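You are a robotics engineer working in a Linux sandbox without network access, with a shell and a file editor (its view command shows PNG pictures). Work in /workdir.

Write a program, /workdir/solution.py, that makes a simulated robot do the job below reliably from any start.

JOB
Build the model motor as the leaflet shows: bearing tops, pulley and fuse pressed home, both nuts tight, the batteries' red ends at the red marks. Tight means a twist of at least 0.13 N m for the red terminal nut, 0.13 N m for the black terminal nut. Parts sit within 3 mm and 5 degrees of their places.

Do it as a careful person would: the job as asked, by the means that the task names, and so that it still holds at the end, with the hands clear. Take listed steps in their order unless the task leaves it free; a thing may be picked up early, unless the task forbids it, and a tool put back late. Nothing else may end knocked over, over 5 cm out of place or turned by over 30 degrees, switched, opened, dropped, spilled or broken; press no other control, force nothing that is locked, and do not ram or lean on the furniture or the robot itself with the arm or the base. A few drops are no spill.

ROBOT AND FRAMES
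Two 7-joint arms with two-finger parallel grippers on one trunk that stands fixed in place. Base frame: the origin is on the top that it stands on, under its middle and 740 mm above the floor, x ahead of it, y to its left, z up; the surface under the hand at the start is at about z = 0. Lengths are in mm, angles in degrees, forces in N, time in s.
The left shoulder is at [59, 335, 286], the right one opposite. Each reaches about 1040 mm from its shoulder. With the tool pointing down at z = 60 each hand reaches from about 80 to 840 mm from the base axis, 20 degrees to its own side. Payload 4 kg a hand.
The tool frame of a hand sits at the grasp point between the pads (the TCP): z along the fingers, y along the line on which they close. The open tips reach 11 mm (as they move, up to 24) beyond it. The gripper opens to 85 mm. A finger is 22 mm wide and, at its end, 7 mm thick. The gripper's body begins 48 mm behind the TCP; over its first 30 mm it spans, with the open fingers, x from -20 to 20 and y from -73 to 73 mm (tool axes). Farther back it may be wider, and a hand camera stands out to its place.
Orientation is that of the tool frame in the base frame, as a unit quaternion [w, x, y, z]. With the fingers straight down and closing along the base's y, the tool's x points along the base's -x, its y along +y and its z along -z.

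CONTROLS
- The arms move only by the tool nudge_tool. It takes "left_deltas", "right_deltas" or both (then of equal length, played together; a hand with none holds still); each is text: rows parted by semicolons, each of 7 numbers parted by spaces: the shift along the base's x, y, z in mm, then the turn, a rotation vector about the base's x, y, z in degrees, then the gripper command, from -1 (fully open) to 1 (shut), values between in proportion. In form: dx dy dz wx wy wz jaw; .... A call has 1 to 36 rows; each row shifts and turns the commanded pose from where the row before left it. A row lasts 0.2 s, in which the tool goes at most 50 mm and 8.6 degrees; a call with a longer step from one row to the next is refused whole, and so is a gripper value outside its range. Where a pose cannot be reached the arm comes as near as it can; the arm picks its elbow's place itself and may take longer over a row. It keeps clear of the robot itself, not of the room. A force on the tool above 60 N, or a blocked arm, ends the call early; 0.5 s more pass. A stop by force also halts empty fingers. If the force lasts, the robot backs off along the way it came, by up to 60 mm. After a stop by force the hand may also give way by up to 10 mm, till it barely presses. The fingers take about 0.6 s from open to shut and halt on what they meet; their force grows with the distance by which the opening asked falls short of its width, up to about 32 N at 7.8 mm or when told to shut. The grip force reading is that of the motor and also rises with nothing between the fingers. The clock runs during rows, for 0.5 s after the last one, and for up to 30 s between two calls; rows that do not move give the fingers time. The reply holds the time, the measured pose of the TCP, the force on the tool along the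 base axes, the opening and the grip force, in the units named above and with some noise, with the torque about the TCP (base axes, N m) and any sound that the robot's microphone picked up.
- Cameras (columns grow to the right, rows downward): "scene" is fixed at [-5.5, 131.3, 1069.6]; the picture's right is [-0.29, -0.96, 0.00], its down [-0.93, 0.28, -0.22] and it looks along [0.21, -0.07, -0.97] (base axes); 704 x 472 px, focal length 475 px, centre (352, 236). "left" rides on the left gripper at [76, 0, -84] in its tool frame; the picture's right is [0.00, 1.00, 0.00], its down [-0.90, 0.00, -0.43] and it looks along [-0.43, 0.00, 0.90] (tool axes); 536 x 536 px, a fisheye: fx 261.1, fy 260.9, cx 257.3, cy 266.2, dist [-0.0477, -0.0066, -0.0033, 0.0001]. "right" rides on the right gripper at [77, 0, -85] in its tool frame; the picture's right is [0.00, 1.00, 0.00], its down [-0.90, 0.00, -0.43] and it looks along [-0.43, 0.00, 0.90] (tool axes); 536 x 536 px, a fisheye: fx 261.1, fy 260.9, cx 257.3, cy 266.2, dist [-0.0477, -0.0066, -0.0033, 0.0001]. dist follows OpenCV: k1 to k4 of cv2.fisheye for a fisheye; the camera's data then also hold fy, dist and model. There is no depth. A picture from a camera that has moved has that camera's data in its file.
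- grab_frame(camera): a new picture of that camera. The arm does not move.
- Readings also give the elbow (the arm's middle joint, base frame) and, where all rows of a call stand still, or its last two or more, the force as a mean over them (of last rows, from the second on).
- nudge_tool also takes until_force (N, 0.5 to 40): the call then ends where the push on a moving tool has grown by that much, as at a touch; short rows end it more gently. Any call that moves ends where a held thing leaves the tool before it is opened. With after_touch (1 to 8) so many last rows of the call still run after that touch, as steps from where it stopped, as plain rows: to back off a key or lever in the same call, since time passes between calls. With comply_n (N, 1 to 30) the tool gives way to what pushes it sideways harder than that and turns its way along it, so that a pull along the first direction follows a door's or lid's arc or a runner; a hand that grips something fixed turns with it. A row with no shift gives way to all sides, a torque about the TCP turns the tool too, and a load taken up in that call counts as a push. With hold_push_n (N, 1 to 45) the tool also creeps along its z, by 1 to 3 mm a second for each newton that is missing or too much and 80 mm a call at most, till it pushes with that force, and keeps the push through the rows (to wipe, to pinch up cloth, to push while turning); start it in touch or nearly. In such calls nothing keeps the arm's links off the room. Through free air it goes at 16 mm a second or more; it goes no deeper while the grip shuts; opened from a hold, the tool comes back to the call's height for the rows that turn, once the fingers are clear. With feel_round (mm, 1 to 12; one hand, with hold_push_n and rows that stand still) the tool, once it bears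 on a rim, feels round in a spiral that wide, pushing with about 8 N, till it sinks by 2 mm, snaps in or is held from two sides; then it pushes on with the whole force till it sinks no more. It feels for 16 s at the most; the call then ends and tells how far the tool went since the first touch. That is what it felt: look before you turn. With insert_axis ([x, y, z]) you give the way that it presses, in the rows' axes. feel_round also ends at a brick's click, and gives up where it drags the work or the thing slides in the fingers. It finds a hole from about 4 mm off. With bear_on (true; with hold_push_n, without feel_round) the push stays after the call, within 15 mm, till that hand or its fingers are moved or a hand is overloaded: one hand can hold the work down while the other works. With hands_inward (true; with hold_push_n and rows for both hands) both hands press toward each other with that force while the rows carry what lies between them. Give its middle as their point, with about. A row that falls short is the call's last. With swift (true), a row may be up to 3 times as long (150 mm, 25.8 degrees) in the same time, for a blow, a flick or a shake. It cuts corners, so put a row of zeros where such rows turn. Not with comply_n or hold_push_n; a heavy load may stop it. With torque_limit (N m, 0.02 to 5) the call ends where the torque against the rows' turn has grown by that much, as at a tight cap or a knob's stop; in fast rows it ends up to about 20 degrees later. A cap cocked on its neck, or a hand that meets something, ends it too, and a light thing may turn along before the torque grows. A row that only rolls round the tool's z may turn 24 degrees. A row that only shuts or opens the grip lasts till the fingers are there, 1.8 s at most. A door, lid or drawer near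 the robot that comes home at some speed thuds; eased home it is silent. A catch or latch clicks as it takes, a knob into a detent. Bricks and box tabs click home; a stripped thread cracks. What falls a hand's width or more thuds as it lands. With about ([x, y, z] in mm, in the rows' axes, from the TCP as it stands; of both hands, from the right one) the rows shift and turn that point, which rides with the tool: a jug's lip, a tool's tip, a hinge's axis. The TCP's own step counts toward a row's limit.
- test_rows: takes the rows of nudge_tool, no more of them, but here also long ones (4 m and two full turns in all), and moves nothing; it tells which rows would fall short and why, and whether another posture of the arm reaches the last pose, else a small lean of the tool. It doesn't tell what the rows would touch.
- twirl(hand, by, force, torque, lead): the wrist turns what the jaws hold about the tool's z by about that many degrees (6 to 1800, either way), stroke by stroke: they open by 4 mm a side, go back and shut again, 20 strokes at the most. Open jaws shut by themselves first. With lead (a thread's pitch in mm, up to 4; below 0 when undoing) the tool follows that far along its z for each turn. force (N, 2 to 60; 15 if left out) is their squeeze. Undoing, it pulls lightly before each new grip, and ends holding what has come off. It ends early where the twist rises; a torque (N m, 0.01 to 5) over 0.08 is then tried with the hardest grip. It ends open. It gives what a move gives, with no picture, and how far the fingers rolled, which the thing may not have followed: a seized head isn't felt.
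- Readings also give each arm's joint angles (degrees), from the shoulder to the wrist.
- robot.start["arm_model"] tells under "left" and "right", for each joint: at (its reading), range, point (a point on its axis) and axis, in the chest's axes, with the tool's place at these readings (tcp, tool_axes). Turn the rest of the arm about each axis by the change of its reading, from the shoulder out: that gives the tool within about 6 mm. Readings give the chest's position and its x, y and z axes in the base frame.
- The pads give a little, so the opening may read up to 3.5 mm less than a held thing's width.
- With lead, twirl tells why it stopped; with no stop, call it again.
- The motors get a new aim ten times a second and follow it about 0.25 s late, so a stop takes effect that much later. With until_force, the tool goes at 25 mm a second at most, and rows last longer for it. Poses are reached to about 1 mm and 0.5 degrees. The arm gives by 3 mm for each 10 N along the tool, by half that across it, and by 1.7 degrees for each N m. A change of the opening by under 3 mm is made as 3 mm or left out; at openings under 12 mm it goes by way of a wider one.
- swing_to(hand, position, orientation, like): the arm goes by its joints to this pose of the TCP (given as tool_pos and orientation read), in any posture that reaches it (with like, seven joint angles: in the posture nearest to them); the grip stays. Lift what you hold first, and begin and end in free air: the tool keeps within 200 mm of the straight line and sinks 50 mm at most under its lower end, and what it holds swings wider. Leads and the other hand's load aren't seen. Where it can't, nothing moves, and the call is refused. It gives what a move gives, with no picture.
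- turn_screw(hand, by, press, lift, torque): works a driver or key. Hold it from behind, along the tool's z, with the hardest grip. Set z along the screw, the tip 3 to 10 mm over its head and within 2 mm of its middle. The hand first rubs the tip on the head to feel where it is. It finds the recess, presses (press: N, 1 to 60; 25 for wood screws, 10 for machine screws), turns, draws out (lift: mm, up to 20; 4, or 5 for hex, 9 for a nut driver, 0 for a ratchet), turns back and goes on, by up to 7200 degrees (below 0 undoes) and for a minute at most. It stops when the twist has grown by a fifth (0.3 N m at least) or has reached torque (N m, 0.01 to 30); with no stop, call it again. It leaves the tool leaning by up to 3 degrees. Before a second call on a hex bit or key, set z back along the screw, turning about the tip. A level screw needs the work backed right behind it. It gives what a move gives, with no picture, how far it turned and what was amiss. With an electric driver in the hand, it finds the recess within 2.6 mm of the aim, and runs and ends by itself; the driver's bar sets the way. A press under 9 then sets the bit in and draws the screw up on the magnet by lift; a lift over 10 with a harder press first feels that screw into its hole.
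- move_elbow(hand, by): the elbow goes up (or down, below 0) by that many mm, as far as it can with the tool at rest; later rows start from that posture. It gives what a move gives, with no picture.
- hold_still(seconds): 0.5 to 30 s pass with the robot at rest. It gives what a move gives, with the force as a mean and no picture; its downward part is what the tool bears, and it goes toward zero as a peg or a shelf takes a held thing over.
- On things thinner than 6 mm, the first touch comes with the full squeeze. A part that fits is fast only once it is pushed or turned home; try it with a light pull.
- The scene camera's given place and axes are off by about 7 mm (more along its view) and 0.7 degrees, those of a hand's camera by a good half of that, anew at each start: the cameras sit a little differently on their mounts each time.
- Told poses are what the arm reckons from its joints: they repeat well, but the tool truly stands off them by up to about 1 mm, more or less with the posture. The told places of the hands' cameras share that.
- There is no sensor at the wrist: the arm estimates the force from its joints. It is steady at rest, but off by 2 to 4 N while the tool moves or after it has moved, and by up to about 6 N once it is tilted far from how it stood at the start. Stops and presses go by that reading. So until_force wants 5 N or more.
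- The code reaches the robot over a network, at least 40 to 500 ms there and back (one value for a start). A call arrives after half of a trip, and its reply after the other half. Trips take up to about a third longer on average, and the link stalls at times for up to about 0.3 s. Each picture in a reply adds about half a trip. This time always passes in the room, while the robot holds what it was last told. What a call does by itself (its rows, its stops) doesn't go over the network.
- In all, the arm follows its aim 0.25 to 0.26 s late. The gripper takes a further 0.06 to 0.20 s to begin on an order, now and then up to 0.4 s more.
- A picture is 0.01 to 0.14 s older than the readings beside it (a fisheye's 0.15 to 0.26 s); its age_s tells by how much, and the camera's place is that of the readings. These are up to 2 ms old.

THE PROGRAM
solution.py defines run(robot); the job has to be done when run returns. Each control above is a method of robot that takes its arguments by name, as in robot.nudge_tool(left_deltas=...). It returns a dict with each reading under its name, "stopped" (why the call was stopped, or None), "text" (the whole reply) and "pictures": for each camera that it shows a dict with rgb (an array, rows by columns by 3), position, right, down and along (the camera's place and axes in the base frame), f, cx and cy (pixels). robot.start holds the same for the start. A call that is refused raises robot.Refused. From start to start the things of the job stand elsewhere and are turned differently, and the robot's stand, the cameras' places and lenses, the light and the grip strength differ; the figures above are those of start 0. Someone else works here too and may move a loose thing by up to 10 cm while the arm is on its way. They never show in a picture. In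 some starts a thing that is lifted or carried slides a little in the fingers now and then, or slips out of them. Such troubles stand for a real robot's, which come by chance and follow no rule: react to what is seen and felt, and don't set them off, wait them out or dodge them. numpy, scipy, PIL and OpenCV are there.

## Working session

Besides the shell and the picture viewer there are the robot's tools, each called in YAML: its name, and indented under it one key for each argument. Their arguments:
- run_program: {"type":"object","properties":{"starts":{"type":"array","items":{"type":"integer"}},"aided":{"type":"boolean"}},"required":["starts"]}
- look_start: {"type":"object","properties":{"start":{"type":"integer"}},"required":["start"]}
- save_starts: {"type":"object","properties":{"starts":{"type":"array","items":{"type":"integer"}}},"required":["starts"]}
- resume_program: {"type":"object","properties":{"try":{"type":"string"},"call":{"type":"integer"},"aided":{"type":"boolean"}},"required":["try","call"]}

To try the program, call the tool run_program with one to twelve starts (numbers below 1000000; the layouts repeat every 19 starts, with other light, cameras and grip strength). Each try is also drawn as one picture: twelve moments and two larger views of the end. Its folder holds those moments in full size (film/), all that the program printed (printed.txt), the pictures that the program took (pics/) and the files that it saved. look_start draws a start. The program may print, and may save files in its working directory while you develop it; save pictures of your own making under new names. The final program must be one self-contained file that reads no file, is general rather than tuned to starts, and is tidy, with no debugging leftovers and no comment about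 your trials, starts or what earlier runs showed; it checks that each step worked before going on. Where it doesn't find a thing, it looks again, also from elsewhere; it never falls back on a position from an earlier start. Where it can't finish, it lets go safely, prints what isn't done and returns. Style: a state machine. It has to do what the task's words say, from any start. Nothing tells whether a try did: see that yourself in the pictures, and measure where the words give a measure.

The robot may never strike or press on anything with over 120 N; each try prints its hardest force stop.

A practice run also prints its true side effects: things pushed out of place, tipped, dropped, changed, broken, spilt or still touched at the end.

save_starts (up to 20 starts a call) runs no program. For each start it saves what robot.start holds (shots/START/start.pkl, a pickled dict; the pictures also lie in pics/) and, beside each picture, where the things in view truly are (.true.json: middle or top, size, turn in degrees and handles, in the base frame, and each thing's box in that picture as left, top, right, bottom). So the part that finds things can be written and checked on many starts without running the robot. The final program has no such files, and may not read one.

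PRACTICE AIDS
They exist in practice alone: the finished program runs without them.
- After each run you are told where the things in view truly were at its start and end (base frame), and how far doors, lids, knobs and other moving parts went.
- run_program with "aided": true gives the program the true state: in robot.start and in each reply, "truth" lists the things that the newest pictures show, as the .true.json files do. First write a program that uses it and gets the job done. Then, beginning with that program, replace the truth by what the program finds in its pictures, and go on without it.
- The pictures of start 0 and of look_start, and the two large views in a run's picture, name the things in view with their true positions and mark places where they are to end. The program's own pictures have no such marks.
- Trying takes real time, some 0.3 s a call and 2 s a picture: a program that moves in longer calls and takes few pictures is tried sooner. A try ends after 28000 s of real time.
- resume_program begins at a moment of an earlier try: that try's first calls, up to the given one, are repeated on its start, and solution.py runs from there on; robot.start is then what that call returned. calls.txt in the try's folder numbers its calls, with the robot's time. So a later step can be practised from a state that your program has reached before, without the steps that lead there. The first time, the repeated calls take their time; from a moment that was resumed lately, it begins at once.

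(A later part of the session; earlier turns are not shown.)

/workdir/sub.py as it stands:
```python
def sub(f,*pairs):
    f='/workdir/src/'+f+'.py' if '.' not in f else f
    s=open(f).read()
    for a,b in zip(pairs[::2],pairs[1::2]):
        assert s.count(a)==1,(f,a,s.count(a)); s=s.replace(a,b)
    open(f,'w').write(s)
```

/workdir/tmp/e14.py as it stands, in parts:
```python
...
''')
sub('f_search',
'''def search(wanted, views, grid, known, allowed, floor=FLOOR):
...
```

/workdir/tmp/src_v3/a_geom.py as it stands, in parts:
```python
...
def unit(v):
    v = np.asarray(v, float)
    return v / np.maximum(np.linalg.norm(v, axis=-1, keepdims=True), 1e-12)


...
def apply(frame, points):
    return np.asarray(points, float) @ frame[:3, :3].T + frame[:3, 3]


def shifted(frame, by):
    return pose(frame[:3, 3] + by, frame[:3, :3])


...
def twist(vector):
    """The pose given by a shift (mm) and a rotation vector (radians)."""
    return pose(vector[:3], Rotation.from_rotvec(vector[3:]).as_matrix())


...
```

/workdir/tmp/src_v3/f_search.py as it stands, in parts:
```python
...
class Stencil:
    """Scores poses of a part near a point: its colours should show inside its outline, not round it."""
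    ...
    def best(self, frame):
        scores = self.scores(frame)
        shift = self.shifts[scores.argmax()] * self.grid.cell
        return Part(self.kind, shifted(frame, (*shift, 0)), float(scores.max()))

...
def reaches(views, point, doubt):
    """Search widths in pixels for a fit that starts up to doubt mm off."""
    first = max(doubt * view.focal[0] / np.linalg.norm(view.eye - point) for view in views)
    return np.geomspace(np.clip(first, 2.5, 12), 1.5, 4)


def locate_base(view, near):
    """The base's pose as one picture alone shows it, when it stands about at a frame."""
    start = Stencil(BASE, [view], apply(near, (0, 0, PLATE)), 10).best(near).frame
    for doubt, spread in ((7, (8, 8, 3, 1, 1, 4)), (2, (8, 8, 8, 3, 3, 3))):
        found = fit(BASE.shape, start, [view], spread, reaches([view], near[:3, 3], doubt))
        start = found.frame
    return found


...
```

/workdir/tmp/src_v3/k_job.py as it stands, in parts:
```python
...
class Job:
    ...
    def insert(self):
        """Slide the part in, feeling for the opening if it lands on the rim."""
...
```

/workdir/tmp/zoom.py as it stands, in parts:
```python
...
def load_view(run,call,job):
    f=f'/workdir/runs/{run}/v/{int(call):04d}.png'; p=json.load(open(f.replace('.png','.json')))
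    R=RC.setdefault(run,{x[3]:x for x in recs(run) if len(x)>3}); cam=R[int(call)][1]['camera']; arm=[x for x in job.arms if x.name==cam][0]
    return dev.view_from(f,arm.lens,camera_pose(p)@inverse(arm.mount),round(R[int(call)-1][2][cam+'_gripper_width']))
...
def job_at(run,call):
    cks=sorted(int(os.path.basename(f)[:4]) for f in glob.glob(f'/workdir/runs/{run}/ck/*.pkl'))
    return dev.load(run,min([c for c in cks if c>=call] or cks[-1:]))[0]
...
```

```bash
cd /workdir && cat tmp/c134.py; cat tmp/zoom.py; cat exp.py; cat dev.py; cat stub fin
```

```text
from zoom import *
run='046_start134'; job=job_at(run,92); b=job.bench
print(np.round(b.base.frame,2)); ims=[]
for call in (52,57,62):
    v=load_view(run,call,job)
    f=locate_base(v,b.base.frame); print(call,f.support,np.round(f.frame[:3,3],1),np.round(v.eye), slope(f.frame[:3,2]))
    ims+= [label(crop(v,[],b.base.middle,300,460),str(call)),label(crop(v,[(BASE.shape,f.frame)],b.base.middle,300,460),str(call))]
save('tmp/a.png',sheet(ims[::2]+ims[1::2],3))
from off import *
import dev,json
def load_view(run,call,job):
    f=f'/workdir/runs/{run}/v/{int(call):04d}.png'; p=json.load(open(f.replace('.png','.json')))
    R=RC.setdefault(run,{x[3]:x for x in recs(run) if len(x)>3}); cam=R[int(call)][1]['camera']; arm=[x for x in job.arms if x.name==cam][0]
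    return dev.view_from(f,arm.lens,camera_pose(p)@inverse(arm.mount),round(R[int(call)-1][2][cam+'_gripper_width']))
RC={}
def job_at(run,call):
    cks=sorted(int(os.path.basename(f)[:4]) for f in glob.glob(f'/workdir/runs/{run}/ck/*.pkl'))
    return dev.load(run,min([c for c in cks if c>=call] or cks[-1:]))[0]
if __name__=='__main__':
    run=sys.argv[1]; c=np.array(eval(sys.argv[2]),float); w=float(sys.argv[3]); ims=[]
    for a in sys.argv[4:]:
        call=int(a.rstrip('m')); job=job_at(run,call); v=load_view(run,call,job)
        ims.append(label(crop(v,[b[:2] for b in job.bench.blockers()] if a[-1]=='m' else [],apply(job.bench.base.frame,c),w,450),a))
    save('tmp/a.png',sheet(ims,min(3,len(ims))))
import sys; sys.path.insert(0,'/workdir'); import dev, core, numpy as np
from core import *
def pusher(offsets,comp=1.0,force=28,pace=1.2):
    def state(job,r):
        def go():
            arm,step=job.plan.arm,job.step; way=job.bench.way(step); B=job.bench.base.frame[:3,:3]
            job.observe(); job.sounds.clear()
            for off in offsets:
                line=shifted(job.seated(),B[:,:2]@off)
                arm.slide(shifted(line,-way*(step.depth+6)),2)
                arm.probe(line,1.5); a=(arm.tool[:3,3]-job.seated()[:3,3])@B
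                z=arm.tool[:3,2]; d=unit(way+comp*z*(z@way))
                rep=arm.nudge(arm.steps_to(shifted(arm.tool,24*d),pace),until_force=force)
                b=(arm.tool[:3,3]-job.seated()[:3,3])@B
                r.log('push',off,'touch',np.round(a,1),'end',np.round(b,1),'F',np.round(np.array(rep[arm.name+'_wrist_force'])@B,1),rep['stopped'][:40] if rep['stopped'] else None,job.sounds,arm.width)
                arm.look()
                if 'snap' in job.sounds or not job.holds(): break
                arm.slide(shifted(line,-way*(step.depth+6)),2); arm.look()
            raise StopIteration
        return go
    return state
def upright(job,r):
    b=job.bench; part=job.part
    for spot in b.free_spots(part,6):
        job.spot=job.stand_at(table_station(b,part,lying(FUSE,UPRIGHT,spot),-20))
        if job.spot: break
    r.log('spot',job.spot.frame[:3,3])
    return job.set_down
def until(name):
    def hook(job,st,r):
        if job.step.name==name: raise StopIteration
    return hook
def astray(job,r):
    job.held=shifted(job.held,np.array([0,0,0.]))@pose((0,3.2,0))
    return job.insert
def holder(offsets,force=30,rows=10):
    def state(job,r):
        def go():
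            arm,step=job.plan.arm,job.step; way=job.bench.way(step); B=job.bench.base.frame[:3,:3]
            job.observe(); job.sounds.clear()
            for off in offsets:
                line=shifted(job.seated(),B[:,:2]@off)
                arm.slide(shifted(line,-way*(step.depth+6)),2)
                arm.probe(line,1.5); a=(arm.tool[:3,3]-job.seated()[:3,3])@B
                rep=arm.nudge([np.zeros(6)]*rows,hold_push_n=force,insert_axis=way.tolist())
                b=(arm.tool[:3,3]-job.seated()[:3,3])@B
                r.log('push',off,'touch',np.round(a,1),'end',np.round(b,1),'F',np.round(np.array(rep[arm.name+'_wrist_force'])@B,1),job.sounds,arm.width,'\n',rep['text'][:600])
                arm.look(); r.log(np.round((arm.tool[:3,3]-job.seated()[:3,3])@B,1),job.sounds)
                if 'snap' in job.sounds or not job.holds(): break
                arm.slide(shifted(line,-way*(step.depth+6)),2); arm.look()
            raise StopIteration
        return go
    return state
import sys,pickle,time,json,os,glob,traceback,io,zlib
import numpy as np
class Rec:
    """robot wrapper that records every call"""
    def __init__(s,robot,n=0):
        s._r=robot; s.start=robot.start; s.Refused=robot.Refused; s.n=n; s.f=open('log.txt','w'); s.rec=open('rec.pkl','wb'); s.t0=time.time(); s.last=robot.start
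        pickle.dump(('start',{},robot.start),s.rec)
    def log(s,*a):
        with np.printoptions(suppress=True,precision=2,legacy='1.25'): print(f'[{s.n} {time.time()-s.t0:.0f}s]',*a,file=s.f,flush=True)
    def __getattr__(s,name):
        if name.startswith('_'): raise AttributeError(name)
        def f(**k):
            try: r=getattr(s._r,name)(**k)
            except s.Refused as e:
                s.log('REFUSED',name,e); pickle.dump((name,k,('refused',str(e))),s.rec); raise
            s.n+=1
            q=r
            if r.get('pictures'): q=dict(r,pictures={c:dict(p,rgb=None) for c,p in r['pictures'].items()})
            pickle.dump((name,k,q,s.n),s.rec); s.rec.flush(); s.last=r
            return r
        return f
def kinds():
    import core
    return {k.name:k for k in vars(core).values() if isinstance(k,core.Kind)}
class Pk(pickle.Pickler):
    def persistent_id(s,o):
        import core
        if isinstance(o,Rec): return ('robot',)
        if isinstance(o,core.Kind): return ('kind',o.name)
        if isinstance(o,core.Step): return ('step',o.name)
        if isinstance(o,core.View): return ('view',o.file,o.lens,o.blockers[0][1],o.width)
def view_from(file,lens,tool,width):
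    import core,cv2
    p=json.load(open(file.replace('.png','.json'))); p['rgb']=cv2.imread(file)[:,:,::-1]
    v=core.View(p,lens,[(core.hand_shape(width),tool,1.0)]); v.file=file; v.width=width; return v
class Un(pickle.Unpickler):
    def persistent_load(s,p):
        import core
        if p[0]=='robot': return s.robot
        if p[0]=='kind': return kinds()[p[1]]
        if p[0]=='step': return core.STEP[p[1]]
        if p[1] not in s.cache: s.cache[p[1]]=view_from(*p[1:])
        return s.cache[p[1]]
def load(run,call,robot=None):
    u=Un(open(sorted(glob.glob(f'/workdir/runs/{run}/ck/{call:04d}_*.pkl'))[0],'rb')); u.robot=robot; u.cache={}; job,name=u.load()
    if not hasattr(job.room,'unreached'): job.room.unreached={a:np.zeros((0,7)) for a in job.arms}
    if not hasattr(job.bench,'beds'): job.bench.beds=__import__('core').BEDS[:1]
    return job,name
def nearest(r,kind,point):
    from truth import KEY
    name={'bearing post':'post','brush holder':'holder','bearing top':'top'}.get(kind.name,kind.name)
    ts=[t for t in r.last.get('truth',[]) if KEY.get(t['name'])==name]
    return min(ts,key=lambda t:np.linalg.norm(point-t['centre']),default=None)
def main(robot,resume=None,state=None,hook=None):
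    import core
    r=Rec(robot,resume[1] if resume else 0); os.makedirs('ck',exist_ok=True); os.makedirs('v',exist_ok=True); count=[0]
    look=core.Arm.look
    def look2(arm):
        import cv2
        v=look(arm); v.width=round(arm.width); v.file=os.path.abspath(f'v/{r.n:04d}.png'); p=r.last['pictures'][arm.name]
        cv2.imwrite(v.file,np.ascontiguousarray(p['rgb'][:,:,::-1])); json.dump({k:np.asarray(x).tolist() for k,x in p.items() if k!='rgb'},open(v.file.replace('.png','.json'),'w')); return v
    core.Arm.look=look2
    def trace(*a):
        if a[0]=='state':
            job,st=a[1:]; count[0]+=1
            Pk(open(f'ck/{r.n:04d}_{count[0]:03d}.pkl','wb')).dump((job,st.__name__)); r.log('==',st.__name__,job.step and job.step.name)
            if hook: hook(job,st,r)
        elif a[0]=='read':
            if a[1].get('heard'): r.log('HEARD',a[1]['heard'])
        elif a[0]=='part':
            t=nearest(r,a[1].kind,a[1].middle)
            if t: r.log('  T part err',np.round(a[1].middle-t['centre'],1),'tilt',t['tilt'],round(core.slope(a[1].frame[:3,2])))
        elif a[0]=='inhand':
            job=a[1]; arm=job.plan.arm; k=job.part.kind; m=core.apply(job.held,k.shape.middle); t=nearest(r,k,core.apply(arm.tool,m))
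            if t: r.log('  T inhand',np.round(core.apply(core.inverse(arm.tool),t['centre'])-m,1),'tilt',t['tilt'],round(core.slope((arm.tool@job.held)[:3,2])))
        elif a[0]=='aim': pass
        else: r.log(*a)
    core.trace=trace
    try:
        if resume:
            job,name=load(*resume,r)
            for arm in job.arms: arm.read(robot.start) if arm.name+'_tool_pos' in robot.start else None
            st=state(job,r) if state else getattr(job,name)
        else: job=core.Job(r); st=job.survey
        job.run(st)
    except StopIteration: r.log('stopped by hook')
    except Exception: r.log(traceback.format_exc()); print('EXCEPTION')
def records(run):
    f=open(glob.glob(f'/workdir/runs/{run}*/rec.pkl')[0],'rb'); out=[]
    while True:
        try: out.append(pickle.load(f))
        except (EOFError,pickle.UnpicklingError): return out
#!/bin/sh
cd /workdir && python build.py && printf "import sys; sys.path.insert(0,'/workdir'); import dev\ndef run(robot): dev.main(robot)\n" > solution.py
#!/bin/sh
cd /workdir && python -c "
import build; open('solution.py','w').write(build.final())" && python -c "import solution" && md5sum solution.py
```

```bash
cd /workdir && cat src/d_view.py; sed -n 1,103p src/a_geom.py
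```

```text
# ---------------------------------------------------------------------------
# Pictures, and fitting a shape's pose to the edges in them
# ---------------------------------------------------------------------------

SHINY = {"metal", "steel", "core", "brass", "hole"}

# Each material: boxes of hue (degrees), saturation and brightness (1 is the picture's median).
ANY = (-99, 399)
COPPER = (10, 35), (0.42, 2), (0.15, 9)
STEEL = [(ANY, (-1, 0.08), ANY), (ANY, (-1, 0.45), (-1, 0.6))]
COLOURS = {
    "red": [((-20, 14), (0.3, 2), (0.12, 9))],
    "sleeve": [((0, 22), (0.3, 2), (0.15, 9))],
    "copper": [COPPER],
    "orange": [((17, 43), (0.3, 2), (0.55, 9))],
    "brown": [((8, 50), (0.14, 0.6), (-1, 1.05))],
    "yellow": [((38, 72), (0.24, 2), (0.6, 9))],
    "brass": [((38, 72), (0.26, 2), (0.2, 9))],
    "green": [((135, 178), (0.3, 2), (0.1, 9))],
    "blue": [((211, 240), (0.4, 2), (0.1, 9))],
    "cream": [((15, 80), (0.04, 0.33), (0.7, 9)), (ANY, (-1, 0.12), (1.2, 9))],
    "white": [((-10, 90), (-1, 0.25), (0.4, 9)), (ANY, (-1, 0.07), (1.1, 9)), (ANY, (-1, 0.13), (1.4, 9))],
    "dark": [(ANY, (-1, 0.38), (-1, 0.45)), (ANY, (-1, 0.06), (-1, 0.85))],
    "table": [((190, 225), (0.06, 0.4), (0.3, 9))],
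    "steel": STEEL,
    "core": STEEL + [COPPER],
}


def sample(image, pixels):
    """Bilinear look-up of an image at an array of pixel positions."""
    flat = pixels.reshape(-1, 2).astype(np.float32)
    padded = np.resize(flat, (len(flat) // 256 + 1, 256, 2))
    values = cv2.remap(image, padded, None, cv2.INTER_LINEAR, borderMode=cv2.BORDER_REPLICATE)
    values = values.reshape(-1, *image.shape[2:])[:len(flat)]
    return values.reshape(*pixels.shape[:-1], *image.shape[2:])


def camera_pose(picture):
    directions = np.column_stack([picture["right"], picture["down"], picture["along"]])
    return pose(picture["position"], Rotation.from_matrix(directions).as_matrix())


class Lens:
    """How a camera really sits, as against what the robot tells."""

    def __init__(self):
        self.correction = np.eye(4)


class View:
    """One picture, with the camera's pose and the things that may block its sight."""

    def __init__(self, picture, lens, blockers=()):
        self.rgb = np.array(picture["rgb"], np.uint8)
        self.told, self.lens, self.blockers = camera_pose(picture), lens, blockers
        self.focal = np.array([picture["f"], picture.get("fy", picture["f"])], float)
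        self.centre = np.array([picture["cx"], picture["cy"]], float)
        self.fisheye = picture.get("model") == "fisheye"
        self.maps = {}
        self.bend = np.append(np.array(picture.get("dist", np.zeros(4)), float)[::-1], 1.0)

    @property
    @lru_cache(6)
    def image(self):
        return self.rgb.astype(np.float32)

    @property
    def camera(self):
        return self.told @ self.lens.correction

    @property
    def eye(self):
        return self.camera[:3, 3]

    @cached_property
    def tones(self):
        """Hue, saturation and relative brightness of each pixel; burnt-out pixels count as bright and grey."""
        height, width = self.rgb.shape[:2]
        grey = self.image[int(0.82 * height):int(0.93 * height), int(0.41 * width):int(0.56 * width)].mean((0, 1))
        balanced = (self.image + 3) * (grey[1] / grey) ** (0.6 * self.fisheye)
        hue, saturation, value = cv2.split(cv2.cvtColor(balanced, cv2.COLOR_RGB2HSV))
        usual = np.median(value[self.clear > 0.5])
        burnt = np.clip((self.image.min(2) - 225) / 20, 0, 1)
        brightness = np.maximum(value / usual, 1.4 * burnt)
        return np.array([(hue + 60) % 360 - 60, saturation * (1 - burnt), brightness], np.float16)

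    @cached_property
    def clear(self):
        """1 for the pixels that show the room, 0 for those that show the hand or nothing."""
        height, width = self.rgb.shape[:2]
        pixels = np.dstack(np.meshgrid(np.arange(2, width, 4), np.arange(2, height, 4))).astype(float)
        seen = self.sees(self.eye + 400 * self.rays(pixels.reshape(-1, 2))).reshape(pixels.shape[:2])
        return cv2.resize(cv2.erode(seen.astype(np.float32), np.ones((3, 3))), (width, height))

    def likeness(self, colour):
        """How much each pixel looks like a material, from 0 to 1; unseen pixels are undecided."""
        if colour not in self.maps:
            tones = self.tones.astype(np.float32)
            like = np.max([np.prod([np.clip(np.minimum(tone - low, high - tone) / softness + 0.5, 0, 1)
                                    for tone, (low, high), softness in zip(tones, box, (8, 0.08, 0.25))], 0)
                           for box in COLOURS[colour]], 0)
            self.maps[colour] = np.uint8(255 * (like * self.clear + 0.3 * (1 - self.clear)))
        return self.maps[colour] / np.float32(255)

    @property
    def roughness(self):
        """How sharply the picture changes at each pixel: small on the bare table and tray floors."""
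        level = np.log(cv2.GaussianBlur(self.image, None, 1.0) + 15)
        return np.hypot(*(cv2.Sobel(level, -1, d, 1 - d) / 8 for d in (0, 1))).max(2)

    def project(self, points):
        local = apply(inverse(self.camera), points)
        if not self.fisheye:
            return self.centre + self.focal * local[..., :2] / np.maximum(local[..., 2:], 1e-6)
        radius = np.maximum(np.hypot(local[..., :1], local[..., 1:2]), 1e-9)
        angle = np.minimum(np.arctan2(radius, local[..., 2:]), 1.5)
        return self.centre + self.focal * local[..., :2] * angle * np.polyval(self.bend, angle ** 2) / radius

    def rays(self, pixels):
        flat = (np.asarray(pixels, float) - self.centre) / self.focal
        if not self.fisheye:
            return unit(np.concatenate([flat, np.ones_like(flat[..., :1])], -1)) @ self.camera[:3, :3].T
        bent = np.maximum(np.linalg.norm(flat, axis=-1, keepdims=True), 1e-9)
        angle = bent
        for _ in range(6):
            angle = np.minimum(bent / np.polyval(self.bend, angle ** 2), 1.5)
        return np.concatenate([flat * np.sin(angle) / bent, np.cos(angle)], -1) @ self.camera[:3, :3].T

    def at_height(self, pixels, z):
        rays = self.rays(pixels)
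        return self.eye + rays * ((z - self.eye[2]) / np.minimum(rays[..., 2:], -1e-3))

    def in_picture(self, pixels, border=8):
        size = np.array(self.rgb.shape[1::-1])
        inside = ((pixels > border) & (pixels < size - 1 - border)).all(-1)
        if self.fisheye:
            inside &= np.linalg.norm(pixels - self.centre, axis=-1) < 0.49 * size[0] - border
        return inside

    def sees(self, points, others=()):
        """Which points are in the picture and not behind a blocker or one of the others."""
        seen = self.in_picture(self.project(points))
        for shape, frame, margin in [*self.blockers, *others]:
            back = inverse(frame)
            eye, local = apply(back, self.eye), apply(back, points)
            aside = np.linalg.norm(np.cross(unit(local - eye), shape.middle - eye), axis=1)
            doubtful = seen & (aside < shape.radius + 2 * margin)
            if doubtful.any():
                seen[doubtful] = ~shape.hides(eye, local[doubtful], margin)
        return seen


def find_edges(image, pixels, normals, expected, reach):
    """Look along each normal for the nearest strong change in the expected direction of colour.

    Gives its offset in pixels and its strength."""
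    steps = np.arange(-reach - 1.5, reach + 1.6, 0.5)
    along = np.column_stack([-normals[:, 1], normals[:, 0]])
    line = pixels[:, None] + steps[:, None] * normals[:, None]
    profile = sum(sample(image, line + k * along[:, None]) for k in (-1, 0, 1)) / 3
    profile = (profile * expected[:, None]).sum(2)
    rise = np.maximum(profile[:, 4:] + profile[:, 3:-1] - profile[:, 1:-3] - profile[:, :-4], 0) / 3
    before, here, after = rise[:, :-2], rise[:, 1:-1], rise[:, 2:]
    offsets = steps[3:-3]
    merit = np.where((here >= before) & (here > after), np.sqrt(here), 0) / (1 + (offsets / reach) ** 2)
    rows, best = np.arange(len(pixels)), merit.argmax(1)
    before, here, after = before[rows, best], here[rows, best], after[rows, best]
    fine = 0.25 * (before - after) / np.minimum(before - 2 * here + after, -1e-6)
    return offsets[best] + np.clip(fine, -0.5, 0.5), np.where(merit[rows, best] > 0, here, 0)


def shade(normals, frame):
    """Rough brightness of faces that are lit from above."""
    return 0.58 + 0.42 * np.maximum(normals @ frame[2, :3], -0.3)


class Contour:
    """The edges and faces of a shape that one view should show at about a given pose."""

    def __init__(self, shape, frame, view, others=()):
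        eye = apply(inverse(frame), view.eye)
        point, tangent, across = shape.outline(eye)
        keep = view.sees(apply(frame, point + 0.6 * across), others)
        self.view, self.point, self.tangent, self.across = view, point[keep], tangent[keep], across[keep]
        self.sides = [shape.cast(eye, self.point + s * self.across) for s in (-0.3, 0.3)]
        skin, normal, _ = shape.skin
        facing = (unit(eye - skin) * normal).sum(1) > 0.2
        facing[facing] = ~shape.hides(eye, (skin + 0.1 * normal)[facing])
        facing[facing] = view.sees(apply(frame, skin[facing]), others)
        self.skin, self.skin_normal, self.skin_colour = (v[facing] for v in shape.skin)

    def place(self, frame):
        """Points in space, their pixels, the normals in the picture, and the pixels that each
        point moves along its normal for a shift along x, y and z."""
        points = apply(frame, self.point)
        pixels = self.view.project(points)
        rates = (self.view.project(points[:, None] + 0.1 * np.eye(3)) - pixels[:, None]) / 0.1
        along, across = (np.einsum("nk,nkp->np", v @ frame[:3, :3].T, rates) for v in (self.tangent, self.across))
        normals = unit(np.column_stack([-along[:, 1], along[:, 0]]))
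        normals *= np.where((normals * across).sum(1) < 0, -1.0, 1.0)[:, None]
        return points, pixels, normals, np.einsum("nkp,np->nk", rates, normals)

    def contrast(self, frame, pixels, normals, reach):
        """The change of colour to be expected across each edge.

        Matt faces take the colour that the picture shows for their material, shaded by their
        slope; holes are darker; background and shiny faces are read from beside the edge."""
        image = self.view.image
        seen = sample(image, self.view.project(apply(frame, self.skin))) / shade(self.skin_normal, frame)[:, None]
        materials = {name: np.median(seen[self.skin_colour == name], axis=0)
                     for name in set(self.skin_colour) - SHINY}
        tones = []
        for sign, (colour, normal) in zip((-1, 1), self.sides):
            tone = sample(image, pixels + sign * (1 + reach) * normals)
            for name, material in materials.items():
                tone[colour == name] = material * shade(normal[colour == name], frame)[:, None]
            tones.append(tone)
        for (colour, _), tone, other in zip(self.sides, tones, tones[::-1]):
            tone[colour == "hole"] = 0.45 * other[colour == "hole"]
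        return tones[1] - tones[0]

    def measure(self, frame, pivot, reach):
        """For each edge sample: how it moves with the pose, with a spread of bright into dark and
        with a swelling of the shape; then its offset, its weight, and how plain it should be."""
        points, pixels, normals, rates = self.place(frame)
        contrast = self.contrast(frame, pixels, normals, reach)
        offsets, strength = find_edges(self.view.image, pixels, normals, unit(contrast), reach)
        expected = np.clip(np.linalg.norm(contrast, axis=1) / 30 - 0.3, 0, 1)
        jacobian = np.column_stack([rates, np.cross(points - pivot, rates),
                                    np.tanh(2 * unit(contrast).sum(1)), self.sides[1][0] == ""])
        weights = expected * np.clip(strength / 15 - 0.15, 0, 1)
        return jacobian, offsets, weights, np.maximum(expected, 0.4 * jacobian[:, 7])


Fit = namedtuple("Fit", "frame support contours")


def fit(shape, frame, views, spread, reaches, others=(), prior=None, basis=np.eye(3)):
    """Move a shape onto the edges that the views show.

    spread holds three shifts and three turns, along and about the axes of basis, by which the
    pose may well differ from the prior; reaches are the search widths in pixels, round by round.
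    support tells what share of the expected edges was found."""
    prior = frame if prior is None else prior
    contours = [c for c in (Contour(shape, frame, v, others) for v in views) if len(c.point) > 5]
    if not contours:
        return Fit(frame, 0.0, contours)
    both = np.kron(np.eye(2), basis)
    stiffness = np.diag(np.full(8, 15.0))
    stiffness[:6, :6] = both @ np.diag(np.r_[spread[:3], np.radians(spread[3:])] ** -2.0) @ both.T
    for reach in reaches:
        pivot = apply(frame, shape.middle)
        jacobian, offsets, weights, expected = map(
            np.concatenate, zip(*(c.measure(frame, pivot, reach) for c in contours)))
        home = np.r_[apply(prior, shape.middle) - pivot, np.radians(rotvec(prior[:3, :3] @ frame[:3, :3].T)), 0, 0]
        step, misses = np.zeros(8), offsets
        for softness in (1.0, 0.6, 0.4, 0.3, 0.25, 0.25):
            weighted = jacobian.T * weights / (1 + (misses / (softness * reach)) ** 2)
            step = np.linalg.solve(weighted @ jacobian + stiffness, weighted @ offsets + stiffness @ home)
            misses = offsets - jacobian @ step
        frame = pose(pivot) @ twist(step[:6]) @ pose(-pivot) @ frame
    support = (np.minimum(2 * weights, expected) * np.exp(-misses ** 2)).sum() / (expected.sum() + 3)
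    return Fit(frame, float(support), contours)


def colouring(found, upward=-1.0):
    """How much each visible point of a fitted shape has its own colour, on faces turned at least so far upward."""
    likeness = []
    for contour in found.contours:
        lit = contour.skin_normal @ found.frame[2, :3] > upward
        pixels = contour.view.project(apply(found.frame, contour.skin))
        for name in set(contour.skin_colour[lit]) & set(COLOURS):
            likeness += list(sample(contour.view.likeness(name), pixels[lit & (contour.skin_colour == name)]))
    return likeness


def is_borne_out(found):
    """Whether a fit has enough of its edges, and its lit faces, if they show, have their own colours."""
    likeness = colouring(found, 0.5)
    trace('colour', len(likeness), likeness and round(float(np.mean(likeness)), 2), round(found.support, 2))
    return found.support > 0.4 and (len(likeness) < 50 or np.mean(likeness) > 0.25)
"""Builds the model motor from its kit with a two-armed robot.

The parts are found by fitting their shapes to pictures from the hand cameras. A state machine
(the class Job) then takes the leaflet's steps in order: it sights a part, plans a grasp, carries the
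part to its seat, feels it in, makes it fast, and looks whether it sits there before it goes on.
"""

import itertools
from collections import Counter, namedtuple
from contextlib import suppress
from functools import cached_property, lru_cache

import cv2
import numpy as np
from scipy.optimize import least_squares
from scipy.spatial.distance import cdist
from scipy.spatial.transform import Rotation

# ---------------------------------------------------------------------------
# Geometry: poses are 4 x 4 matrices, lengths are in mm and angles in degrees
# ---------------------------------------------------------------------------

EX, EY, EZ = np.eye(3)


def unit(v):
    v = np.asarray(v, float)
    return v / np.maximum(np.linalg.norm(v, axis=-1, keepdims=True), 1e-12)


def turn(axis, angle):
    return Rotation.from_rotvec(unit(axis) * np.radians(angle)).as_matrix()


def pose(position=(0, 0, 0), rotation=None):
    out = np.eye(4)
    out[:3, 3] = position
    if rotation is not None:
        out[:3, :3] = rotation
    return out


def inverse(frame):
    rotation = frame[:3, :3].T
    return pose(-rotation @ frame[:3, 3], rotation)


def apply(frame, points):
    return np.asarray(points, float) @ frame[:3, :3].T + frame[:3, 3]


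def shifted(frame, by):
    return pose(frame[:3, 3] + by, frame[:3, :3])


def backed(tool, distance):
    return shifted(tool, -distance * tool[:3, 2])


def twist(vector):
    """The pose given by a shift (mm) and a rotation vector (radians)."""
    return pose(vector[:3], Rotation.from_rotvec(vector[3:]).as_matrix())


def rotvec(rotation):
    return Rotation.from_matrix(rotation).as_rotvec(degrees=True)


def gap(a, b):
    """Distance and angle between two poses."""
    return (float(np.linalg.norm(a[:3, 3] - b[:3, 3])),
            float(np.linalg.norm(rotvec(a[:3, :3] @ b[:3, :3].T))))


def axes(y, z):
    """The rotation whose z axis is z and whose y axis is nearest to y."""
    z = unit(z)
    x = unit(np.cross(y, z))
    return np.column_stack([x, np.cross(z, x), z])


def downward(yaw, lean=0.0):
    """Tool orientation: fingers down, turned by yaw, leaning away from the camera side."""
    return turn(EZ, yaw) @ turn(EY, -lean) @ np.diag([-1.0, 1.0, -1.0])


def heading(vector):
    return float(np.degrees(np.arctan2(vector[1], vector[0])))


def uprighted(tool, share):
    """A tool pose turned part of the way toward pointing straight down."""
    whole = rotvec(axes(tool[:3, 1], -EZ) @ tool[:3, :3].T)
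    return pose(tool[:3, 3], Rotation.from_rotvec(share * whole, degrees=True).as_matrix() @ tool[:3, :3])


def slope(a, b=EZ):
    """The angle between two unit vectors."""
    return np.degrees(np.arccos(np.clip(np.dot(a, b), -1, 1)))


def corners(low, high):
    return np.array(list(itertools.product(*zip(low, high))), float)
```

```bash
cd /workdir && cat > tmp/e1.py <<'EOF'
import sys; sys.path.insert(0,'/workdir')
from sub import sub
sub('f_search', '''    start = Stencil(BASE, [view], apply(near, (0, 0, PLATE)), 10).best(near).frame
    for doubt, spread in ((7, (8, 8, 3, 1, 1, 4)), (2, (8, 8, 8, 3, 3, 3))):
        found = fit(BASE.shape, start, [view], spread, reaches([view], near[:3, 3], doubt))
        start = found.frame
    return found
''', '''    fits = []
    for farther in (0, 9, -9, 18, -18):
        start = shifted(near, farther * unit(near[:3, 3] - view.eye))
        start = Stencil(BASE, [view], apply(start, (0, 0, PLATE)), 12).best(start).frame
        for doubt, spread in ((7, (8, 8, 3, 1, 1, 4)), (2, (8, 8, 8, 3, 3, 3))):
            found = fit(BASE.shape, start, [view], spread, reaches([view], near[:3, 3], doubt))
            start = found.frame
        fits.append(found)
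        if found.support > 0.6:
            break
    return max(fits, key=lambda f: f.support)
''')
EOF
python tmp/e1.py; cat > tmp/c134b.py <<'EOF'
from zoom import *
import time
rng=np.random.default_rng(0)
run='046_start134'; job=job_at(run,92); b=job.bench
for call in (52,57,62):
    v=load_view(run,call,job); t=time.time()
    f=locate_base(v,b.base.frame); print(call,round(f.support,2),np.round(f.frame[:3,3]-b.base.frame[:3,3],1),round(time.time()-t,1))
# perturbed
for run in ('046_start130','046_start131','046_start133','046_start148'):
    cks=sorted(int(os.path.basename(f)[:4]) for f in glob.glob(f'/workdir/runs/{run}/ck/*.pkl'))
    job=job_at(run,cks[2]); b=job.bench
    vs=sorted(int(os.path.basename(f)[:4]) for f in glob.glob(f'/workdir/runs/{run}/v/*.png'))
    vs=[c for c in vs if c<cks[1]]
    out=[]
    for call in vs:
        v=load_view(run,call,job)
        if abs(np.linalg.norm(v.eye-apply(b.base.frame,EZ*PLATE))-185)>15: continue
        f0=locate_base(v,b.base.frame); told=v.told.copy(); row=[]
        for k in range(4):
            v.told=told@twist(np.r_[rng.normal(size=2)*5,rng.choice([-1,1])*rng.uniform(8,20),np.radians(rng.normal(size=3)*0.7)])
            row.append(round(locate_base(v,b.base.frame).support,2))
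        print(run,call,round(f0.support,2),row,flush=True)
EOF
./py tmp/c134b.py
```

```text
52 0.75 [ 0.  -0.  11.9] 0.4
57 0.76 [-0.1  0.3 12. ] 0.3
62 0.76 [-0.1 -0.  12.1] 0.3
046_start130 26 0.79 [0.79, 0.79, 0.79, 0.79]
046_start130 31 0.82 [0.82, 0.82, 0.82, 0.82]
046_start130 36 0.75 [0.75, 0.75, 0.75, 0.75]
046_start130 41 0.79 [0.79, 0.79, 0.79, 0.79]
046_start130 47 0.77 [0.73, 0.77, 0.77, 0.77]
046_start130 53 0.66 [0.66, 0.66, 0.66, 0.66]
046_start130 58 0.7 [0.7, 0.7, 0.7, 0.7]
046_start130 63 0.66 [0.66, 0.66, 0.66, 0.66]
046_start130 68 0.7 [0.68, 0.7, 0.7, 0.7]
046_start130 74 0.77 [0.77, 0.77, 0.77, 0.77]
046_start131 25 0.68 [0.68, 0.68, 0.68, 0.68]
046_start131 30 0.74 [0.74, 0.74, 0.74, 0.74]
046_start131 36 0.72 [0.72, 0.72, 0.72, 0.72]
046_start131 41 0.74 [0.74, 0.74, 0.74, 0.74]
046_start131 46 0.81 [0.81, 0.81, 0.81, 0.81]
046_start131 52 0.8 [0.8, 0.8, 0.8, 0.8]
046_start131 57 0.76 [0.76, 0.76, 0.76, 0.77]
046_start131 63 0.78 [0.78, 0.78, 0.78, 0.78]
046_start131 68 0.72 [0.72, 0.72, 0.72, 0.72]
046_start131 73 0.83 [0.83, 0.83, 0.83, 0.83]
046_start133 25 0.77 [0.77, 0.77, 0.77, 0.77]
046_start133 30 0.78 [0.78, 0.77, 0.77, 0.78]
046_start133 36 0.78 [0.79, 0.79, 0.79, 0.78]
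046_start133 41 0.83 [0.83, 0.83, 0.83, 0.83]
046_start133 46 0.85 [0.85, 0.85, 0.85, 0.85]
046_start133 52 0.75 [0.75, 0.75, 0.75, 0.75]
046_start133 57 0.75 [0.75, 0.75, 0.75, 0.75]
046_start133 62 0.75 [0.75, 0.75, 0.75, 0.75]
046_start133 67 0.67 [0.68, 0.67, 0.67, 0.67]
046_start148 27 0.69 [0.69, 0.69, 0.69, 0.69]
046_start148 32 0.68 [0.69, 0.68, 0.68, 0.68]
046_start148 38 0.67 [0.67, 0.67, 0.67, 0.67]
046_start148 44 0.65 [0.65, 0.65, 0.65, 0.65]
046_start148 49 0.75 [0.76, 0.75, 0.76, 0.75]
046_start148 55 0.77 [0.77, 0.77, 0.77, 0.76]
046_start148 60 0.78 [0.78, 0.78, 0.78, 0.78]
046_start148 65 0.76 [0.76, 0.76, 0.76, 0.76]
046_start148 70 0.74 [0.74, 0.74, 0.74, 0.74]
```

```bash
cd /workdir && ./sl 046_start135 pulley | head -70; for r in runs/04[6]_* runs/03[68]_*; do grep -h -A1 "short.*of 13" $r/log.txt | grep short | tr '\n' ';' | cut -c1-260; grep -h "check pulley" $r/log.txt | head -1 | sed 's/.*\] \[/[/' ; done
```

```text
434 check front bearing top [(0.89, 0.8), (0.92, 1.0), (0.9, 1.1), (0.86, 1.5), (0.85, 1.3), (0.9, 1.6), (0.89, 1.4)] [ 0.2 -0.4 0.1]
434 colour 352 1.0 0.89
438 refind (0.91, ([ 307.2, -251.7, 11.6]), ([1. , 0.8]), 4.7)
438 plan left 3.53 32.0 46 [45, 45] [-8. 0. 26.3] 
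445 refind (0.83, ([ 307.1, -251.8, 13.9]), ([2.2, 0.8]), 7.1)
445 == pick pulley
449 closed 32.0 32.0 [-0.4 -0.1 0.8]
451 grasp 0.88 [-0.85 -0.19 -0.02]
451 T inhand [ 0.2 0.3 -0.3] tilt 0 0
457 hold 0.59 0.08 0.08 0.06 0.07 0.05 0.11 0.1
457 T inhand [ 2. -0.5 -0.1] tilt 90 90
460 hold 0.67 0.06 0.05 0.08 0.08 0.04 0.05 0.0
460 T inhand [ 2.1 -0.9 -0.4] tilt 90 90
461 lined [0.66 0.52 0.07]
463 short 5.5 of 13.0 (0, 0) [0.14 0. ]
465 == verify pulley
473 check pulley [(0.29, 2.0), (0.61, 3.1), (0.31, 2.9), (0.35, 3.5), (0.28, 2.1), (0.26, 3.8)] [ 7.5 -1.2 0.4]
473 colour 227 0.99 0.61
479 check pulley [(0.32, 2.1), (0.6, 3.1), (0.29, 2.2), (0.32, 3.0), (0.25, 3.1), (0.24, 4.0)] [ 7.5 -1. 0.7]
479 colour 453 0.96 0.6
479 colour 453 0.96 0.6
479 TROUBLE the part is not in its seat
483 refind (0.69, ([298. , 63.5, 56.9]), ([1.4, 2.1]), 40.2)
483 plan left 1.08 32.0 46 [0, 7] [15. 0. 9.4] 
489 refind (0.71, ([298.3, 63.1, 58.4]), ([1.4, 0.7]), 41.7)
489 == pick pulley
493 closed 31.6 32.0 [-0.2 -0.1 -0.2]
495 grasp 0.56 [ 0.23 -0.22 -0. ]
495 T inhand [ 0.5 -0.3 1.6] tilt 96 97
496 HEARD pop
500 hold 0.41 0.23 0.19 0.10 0.10 0.17 0.16 -0.4
500 T inhand [ 0.2 -0.2 1.5] tilt 84 90
504 hold 0.42 0.26 0.25 0.11 0.11 0.12 0.11 -0.4
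504 T inhand [0.4 0.1 1.3] tilt 83 90
506 lined [ 2.54 -1.77 2.98]
509 HEARD pop
509 short 12.1 of 13.0 (0, 0) [-0.76 2.27]
511 hold 0.39 0.25 0.25 0.10 0.09 0.10 0.09 -0.4
511 T inhand [ 0.3 -0.8 1.1] tilt 84 91
511 short 12.6 of 13.0 [11.99 -4.2 ]
513 short 8.8 of 13.0 (0, 0) [-0.54 -0.03]
515 hold 0.39 0.25 0.25 0.10 0.07 -0.4
515 T inhand [ 0.7 -0.6 1.3] tilt 83 90
515 short 8.8 of 13.0 [ 8.37 -2.88]
517 short 8.8 of 13.0 (0, 1) [0.45 0.7 ]
519 hold 0.38 0.25 0.24 0.11 0.10 -0.4
519 T inhand [-0.1 -0.2 1.1] tilt 84 90
519 short 8.7 of 13.0 [ 8.37 -2.66]
521 short 8.3 of 13.0 (0, -1) [-0.06 0.3 ]
523 hold 0.38 0.24 0.25 0.10 0.10 -0.4
523 T inhand [-0.1 -0.3 1.7] tilt 83 90
523 short 8.6 of 13.0 [ 8.21 -2.77]
526 short 8.5 of 13.0 (1, 0) [0.16 0.9 ]
528 hold 0.37 0.24 0.23 0.10 0.10 -0.4
528 T inhand [ 0.8 -0.1 1.8] tilt 84 90
528 short 8.5 of 13.0 [ 8.43 -1.36]
530 short 8.6 of 13.0 (-1, 0) [-0.47 -0.3 ]
532 hold 0.36 0.24 0.24 0.10 0.10 -0.3
532 T inhand [-0.1 -0.6 1. ] tilt 83 90
532 short 8.7 of 13.0 [ 8.27 -3.09]
534 short 1.1 of 13.0 (0, 2) [-1.1 -0.3]
536 == verify pulley
544 check pulley [(0.15, 1.1), (0.18, 3.6), (0.14, 2.3), (0.12, 2.2), (0.18, 4.3), (0.14, 5.1)] [-0.8 -1.3 2.5]
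544 colour 227 0.01 0.18
550 check pulley [(0.15, 1.1), (0.15, 5.7), (0.12, 2.5), (0.11, 4.5), (0.13, 5.7), (0.14, 4.7)] [-0.2 0.5 0. ]
550 colour 454 0.01 0.15
550 colour 454 0.01 0.15
550 TROUBLE the part is not in its seat
564 search 2.5 [('pulley', 0.73, ([392., -57., 10.]))]
564 == press rear bearing top
[442 642s] short 0.8 of 13.0 (0, 0) [ 0.91 -0.29];
[ 1.   0.6 -0. ]
[466 676s] short 1.8 of 13.0 (0, 0) [ 0.89 -0.3 ];
[ 6.3  0.4 -0.9]
[464 653s] short 1.8 of 13.0 (0, 0) [-0.22  0.3 ];
[ 3.1 -0.5  0.1]
[437 685s] short 1.7 of 13.0 (0, 0) [1.   0.68];
[2.7 0.3 0.1]
[463 675s] short 5.5 of 13.0 (0, 0) [0.14 0.  ];[509 726s] short 12.1 of 13.0 (0, 0) [-0.76  2.27];[511 728s] short 12.6 of 13.0 [11.99 -4.2 ];[513 731s] short 8.8 of 13.0 (0, 0) [-0.54 -0.03];[515 733s] short 8.8 of 13.0 [ 8.37 -2.88];[517 736s] short 8.8 of 
[ 7.5 -1.2  0.4]
[593 940s] short 1.3 of 13.0 (0, 0) [ 0.34 -0.8 ];
[0.8 0.6 0.1]
[518 614s] short 1.0 of 13.0 (0, 0) [0.29 0.02];
[ 3.7 -0.6  0.1]
[425 409s] short 1.3 of 13.0 (0, 0) [-0.23  1.04];
[ 1.8 -0.2 -0. ]
[553 655s] short 1.6 of 13.0 (0, 0) [0.4  0.39];
[ 2.2  0.6 -0. ]
[541 551s] short 1.7 of 13.0 (0, 0) [0.12 1.04];
[3.4 0.6 0.1]
[468 480s] short 1.6 of 13.0 (0, 0) [ 1.07 -0.45];
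[ 3.4  0.7 -0. ]
[453 450s] short 1.7 of 13.0 (0, 0) [-1.03 -0.33];
[ 0.8 -0.3  0.1]
[531 593s] short 1.6 of 13.0 (0, 0) [ 0.75 -0.15];
[4.3 0.3 0.9]
[566 622s] short 1.2 of 13.0 (0, 0) [-0.12 -0.37];
[ 0.7 -0.8  0. ]
[491 531s] short 1.9 of 13.0 (0, 0) [ 0.43 -0.38];
[ 1.2 -0.9  0.1]
[418 434s] short 2.9 of 13.0 (0, 0) [-0.05 -0.6 ];
[ 3.5 -0.9  0. ]
[543 631s] short 1.1 of 13.0 (0, 0) [-0.45 -0.65];
[1.  0.8 0. ]
[491 587s] short 2.1 of 13.0 (0, 0) [0.15 0.09];
[ 1.1  0.3 -0. ]
[538 593s] short 9.4 of 13.0 (0, 0) [0.05 0.35];[540 594s] short 9.1 of 13.0 [ 0.32 -9.08];[542 597s] short 1.8 of 13.0 (0, 0) [-0.89  0.09];
[ 0.7 -0.3  0. ]
[559 622s] short 2.2 of 13.0 (0, 0) [-0.9   0.05];
[ 1.1 -0.5  0.1]
[542 588s] short 5.5 of 13.0 (0, 0) [ 0.38 -0.09];
[6.7 0.6 0.6]
```

```bash
cd /workdir && grep -n "pressed\|TROUBLE\|HEARD\|pushed" runs/046_start136/log.txt | tail -60; python tmp/fz.py 2>&1 | tail -70
```

```text
230:[356 518s] HEARD snap
261:[395 559s] HEARD snap
293:[434 649s] TROUBLE the fingers did not close on the part
323:[463 717s] TROUBLE the fingers did not close on the part
330:[479 734s] TROUBLE the part is not where it was
363:[523 804s] TROUBLE the fingers did not close on the part
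433:[610 954s] HEARD snap
651:[905 1481s] TROUBLE the fingers did not close on the part
675:[935 1510s] HEARD snap
676:[935 1510s] pushed (0, 0) [-0.6  -0.28  4.87] ['snap']
677:[936 1512s] HEARD pop
686:[959 1533s] TROUBLE the part is not in its seat
696:[984 1562s] pressed True 0.23542718162001108
704:[1000 1577s] pressed False 0.014519861037285864
705:[1001 1578s] TROUBLE the left arm fell 20 mm short
712:[1009 1586s] pressed False -0.19828119313815762
713:[1010 1588s] TROUBLE the left arm fell 19 mm short
720:[1018 1596s] pressed False -0.2686250209236647
721:[1019 1597s] TROUBLE the left arm fell 18 mm short
728:[1027 1605s] pressed False 0.0597544755476207
729:[1028 1606s] TROUBLE the left arm fell 18 mm short
736:[1036 1613s] pressed False -0.009914512949251275
737:[1037 1614s] TROUBLE the left arm fell 19 mm short
744:[1045 1622s] pressed False 0.20694616369981134
745:[1046 1623s] TROUBLE the left arm fell 18 mm short
752:[1054 1631s] pressed False -0.4475317972447783
753:[1055 1632s] TROUBLE the left arm fell 19 mm short
760:[1063 1640s] pressed False -0.12161298831971123
761:[1064 1641s] TROUBLE the left arm fell 19 mm short
768:[1072 1649s] pressed False -0.39156990512701384
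769:[1073 1650s] TROUBLE the left arm fell 19 mm short
776:[1081 1658s] pressed False 0.11637411972975542
777:[1082 1659s] TROUBLE the left arm fell 18 mm short
030_start77 G39 P(19 dz-6.0 snap)
030_start78 G28 P(20 dz-9.7 snap)
030_start82 G44 P(20 dz-7.0 snap)
030_start83 G38 P(18 dz-6.0 snap)
030_start91 G30 P(17 dz-6.8 snap)
030_start94 G40 P(- dz-10.4 snap)
031_start85 G34 P(18 dz-8.1 snap)
036_start104 G39 P(17 dz-7.7 snap)
036_start105 G36 P(19 dz-8.6 snap)
036_start109 G27 P(19 dz-5.9)
036_start109 G27 P(- dz-15.7 snap)
036_start110 G31 P(17 dz-7.4 snap)
036_start115 G27 P(20 dz-7.6 snap)
036_start116 G30 P(20 dz-8.9 snap)
036_start117 G34 P(17 dz-7.6 snap)
038_start122 G31 P(18 dz-9.1 snap)
038_start123 G26 P(18 dz-9.2 snap)
038_start124 G42 P(17 dz-7.0 snap)
038_start125 G43 P(13 dz0.2)
038_start125 G43 P(19 dz-6.1 snap)
038_start126 G39 P(18 dz-5.9 snap)
038_start127 G44 P(16 dz-3.8)
038_start127 G44 P(15 dz-0.3)
038_start127 G43 P(14 dz-0.3)
038_start127 G44 P(18 dz-4.4 snap)
038_start128 G42 P(19 dz-6.0 snap)
046_start130 G29 P(24 dz-14.8 snap) P(12 dz-0.2)
046_start131 G27 P(- dz-31.4) P(- dz-31.2) P(- dz-29.9) P(- dz-31.6) P(- dz-31.0) P(- dz-32.9) P(- dz-29.8)
046_start131 G28 P(25 dz-15.2 snap) P(14 dz-0.1)
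046_start132 G32 P(26 dz-14.8 snap) P(14 dz-0.2)
046_start133 G34 P(25 dz-13.9 snap) P(14 dz0.0)
046_start136 G37 P(17 dz-7.9 snap) P(10 dz0.5 pop)
```

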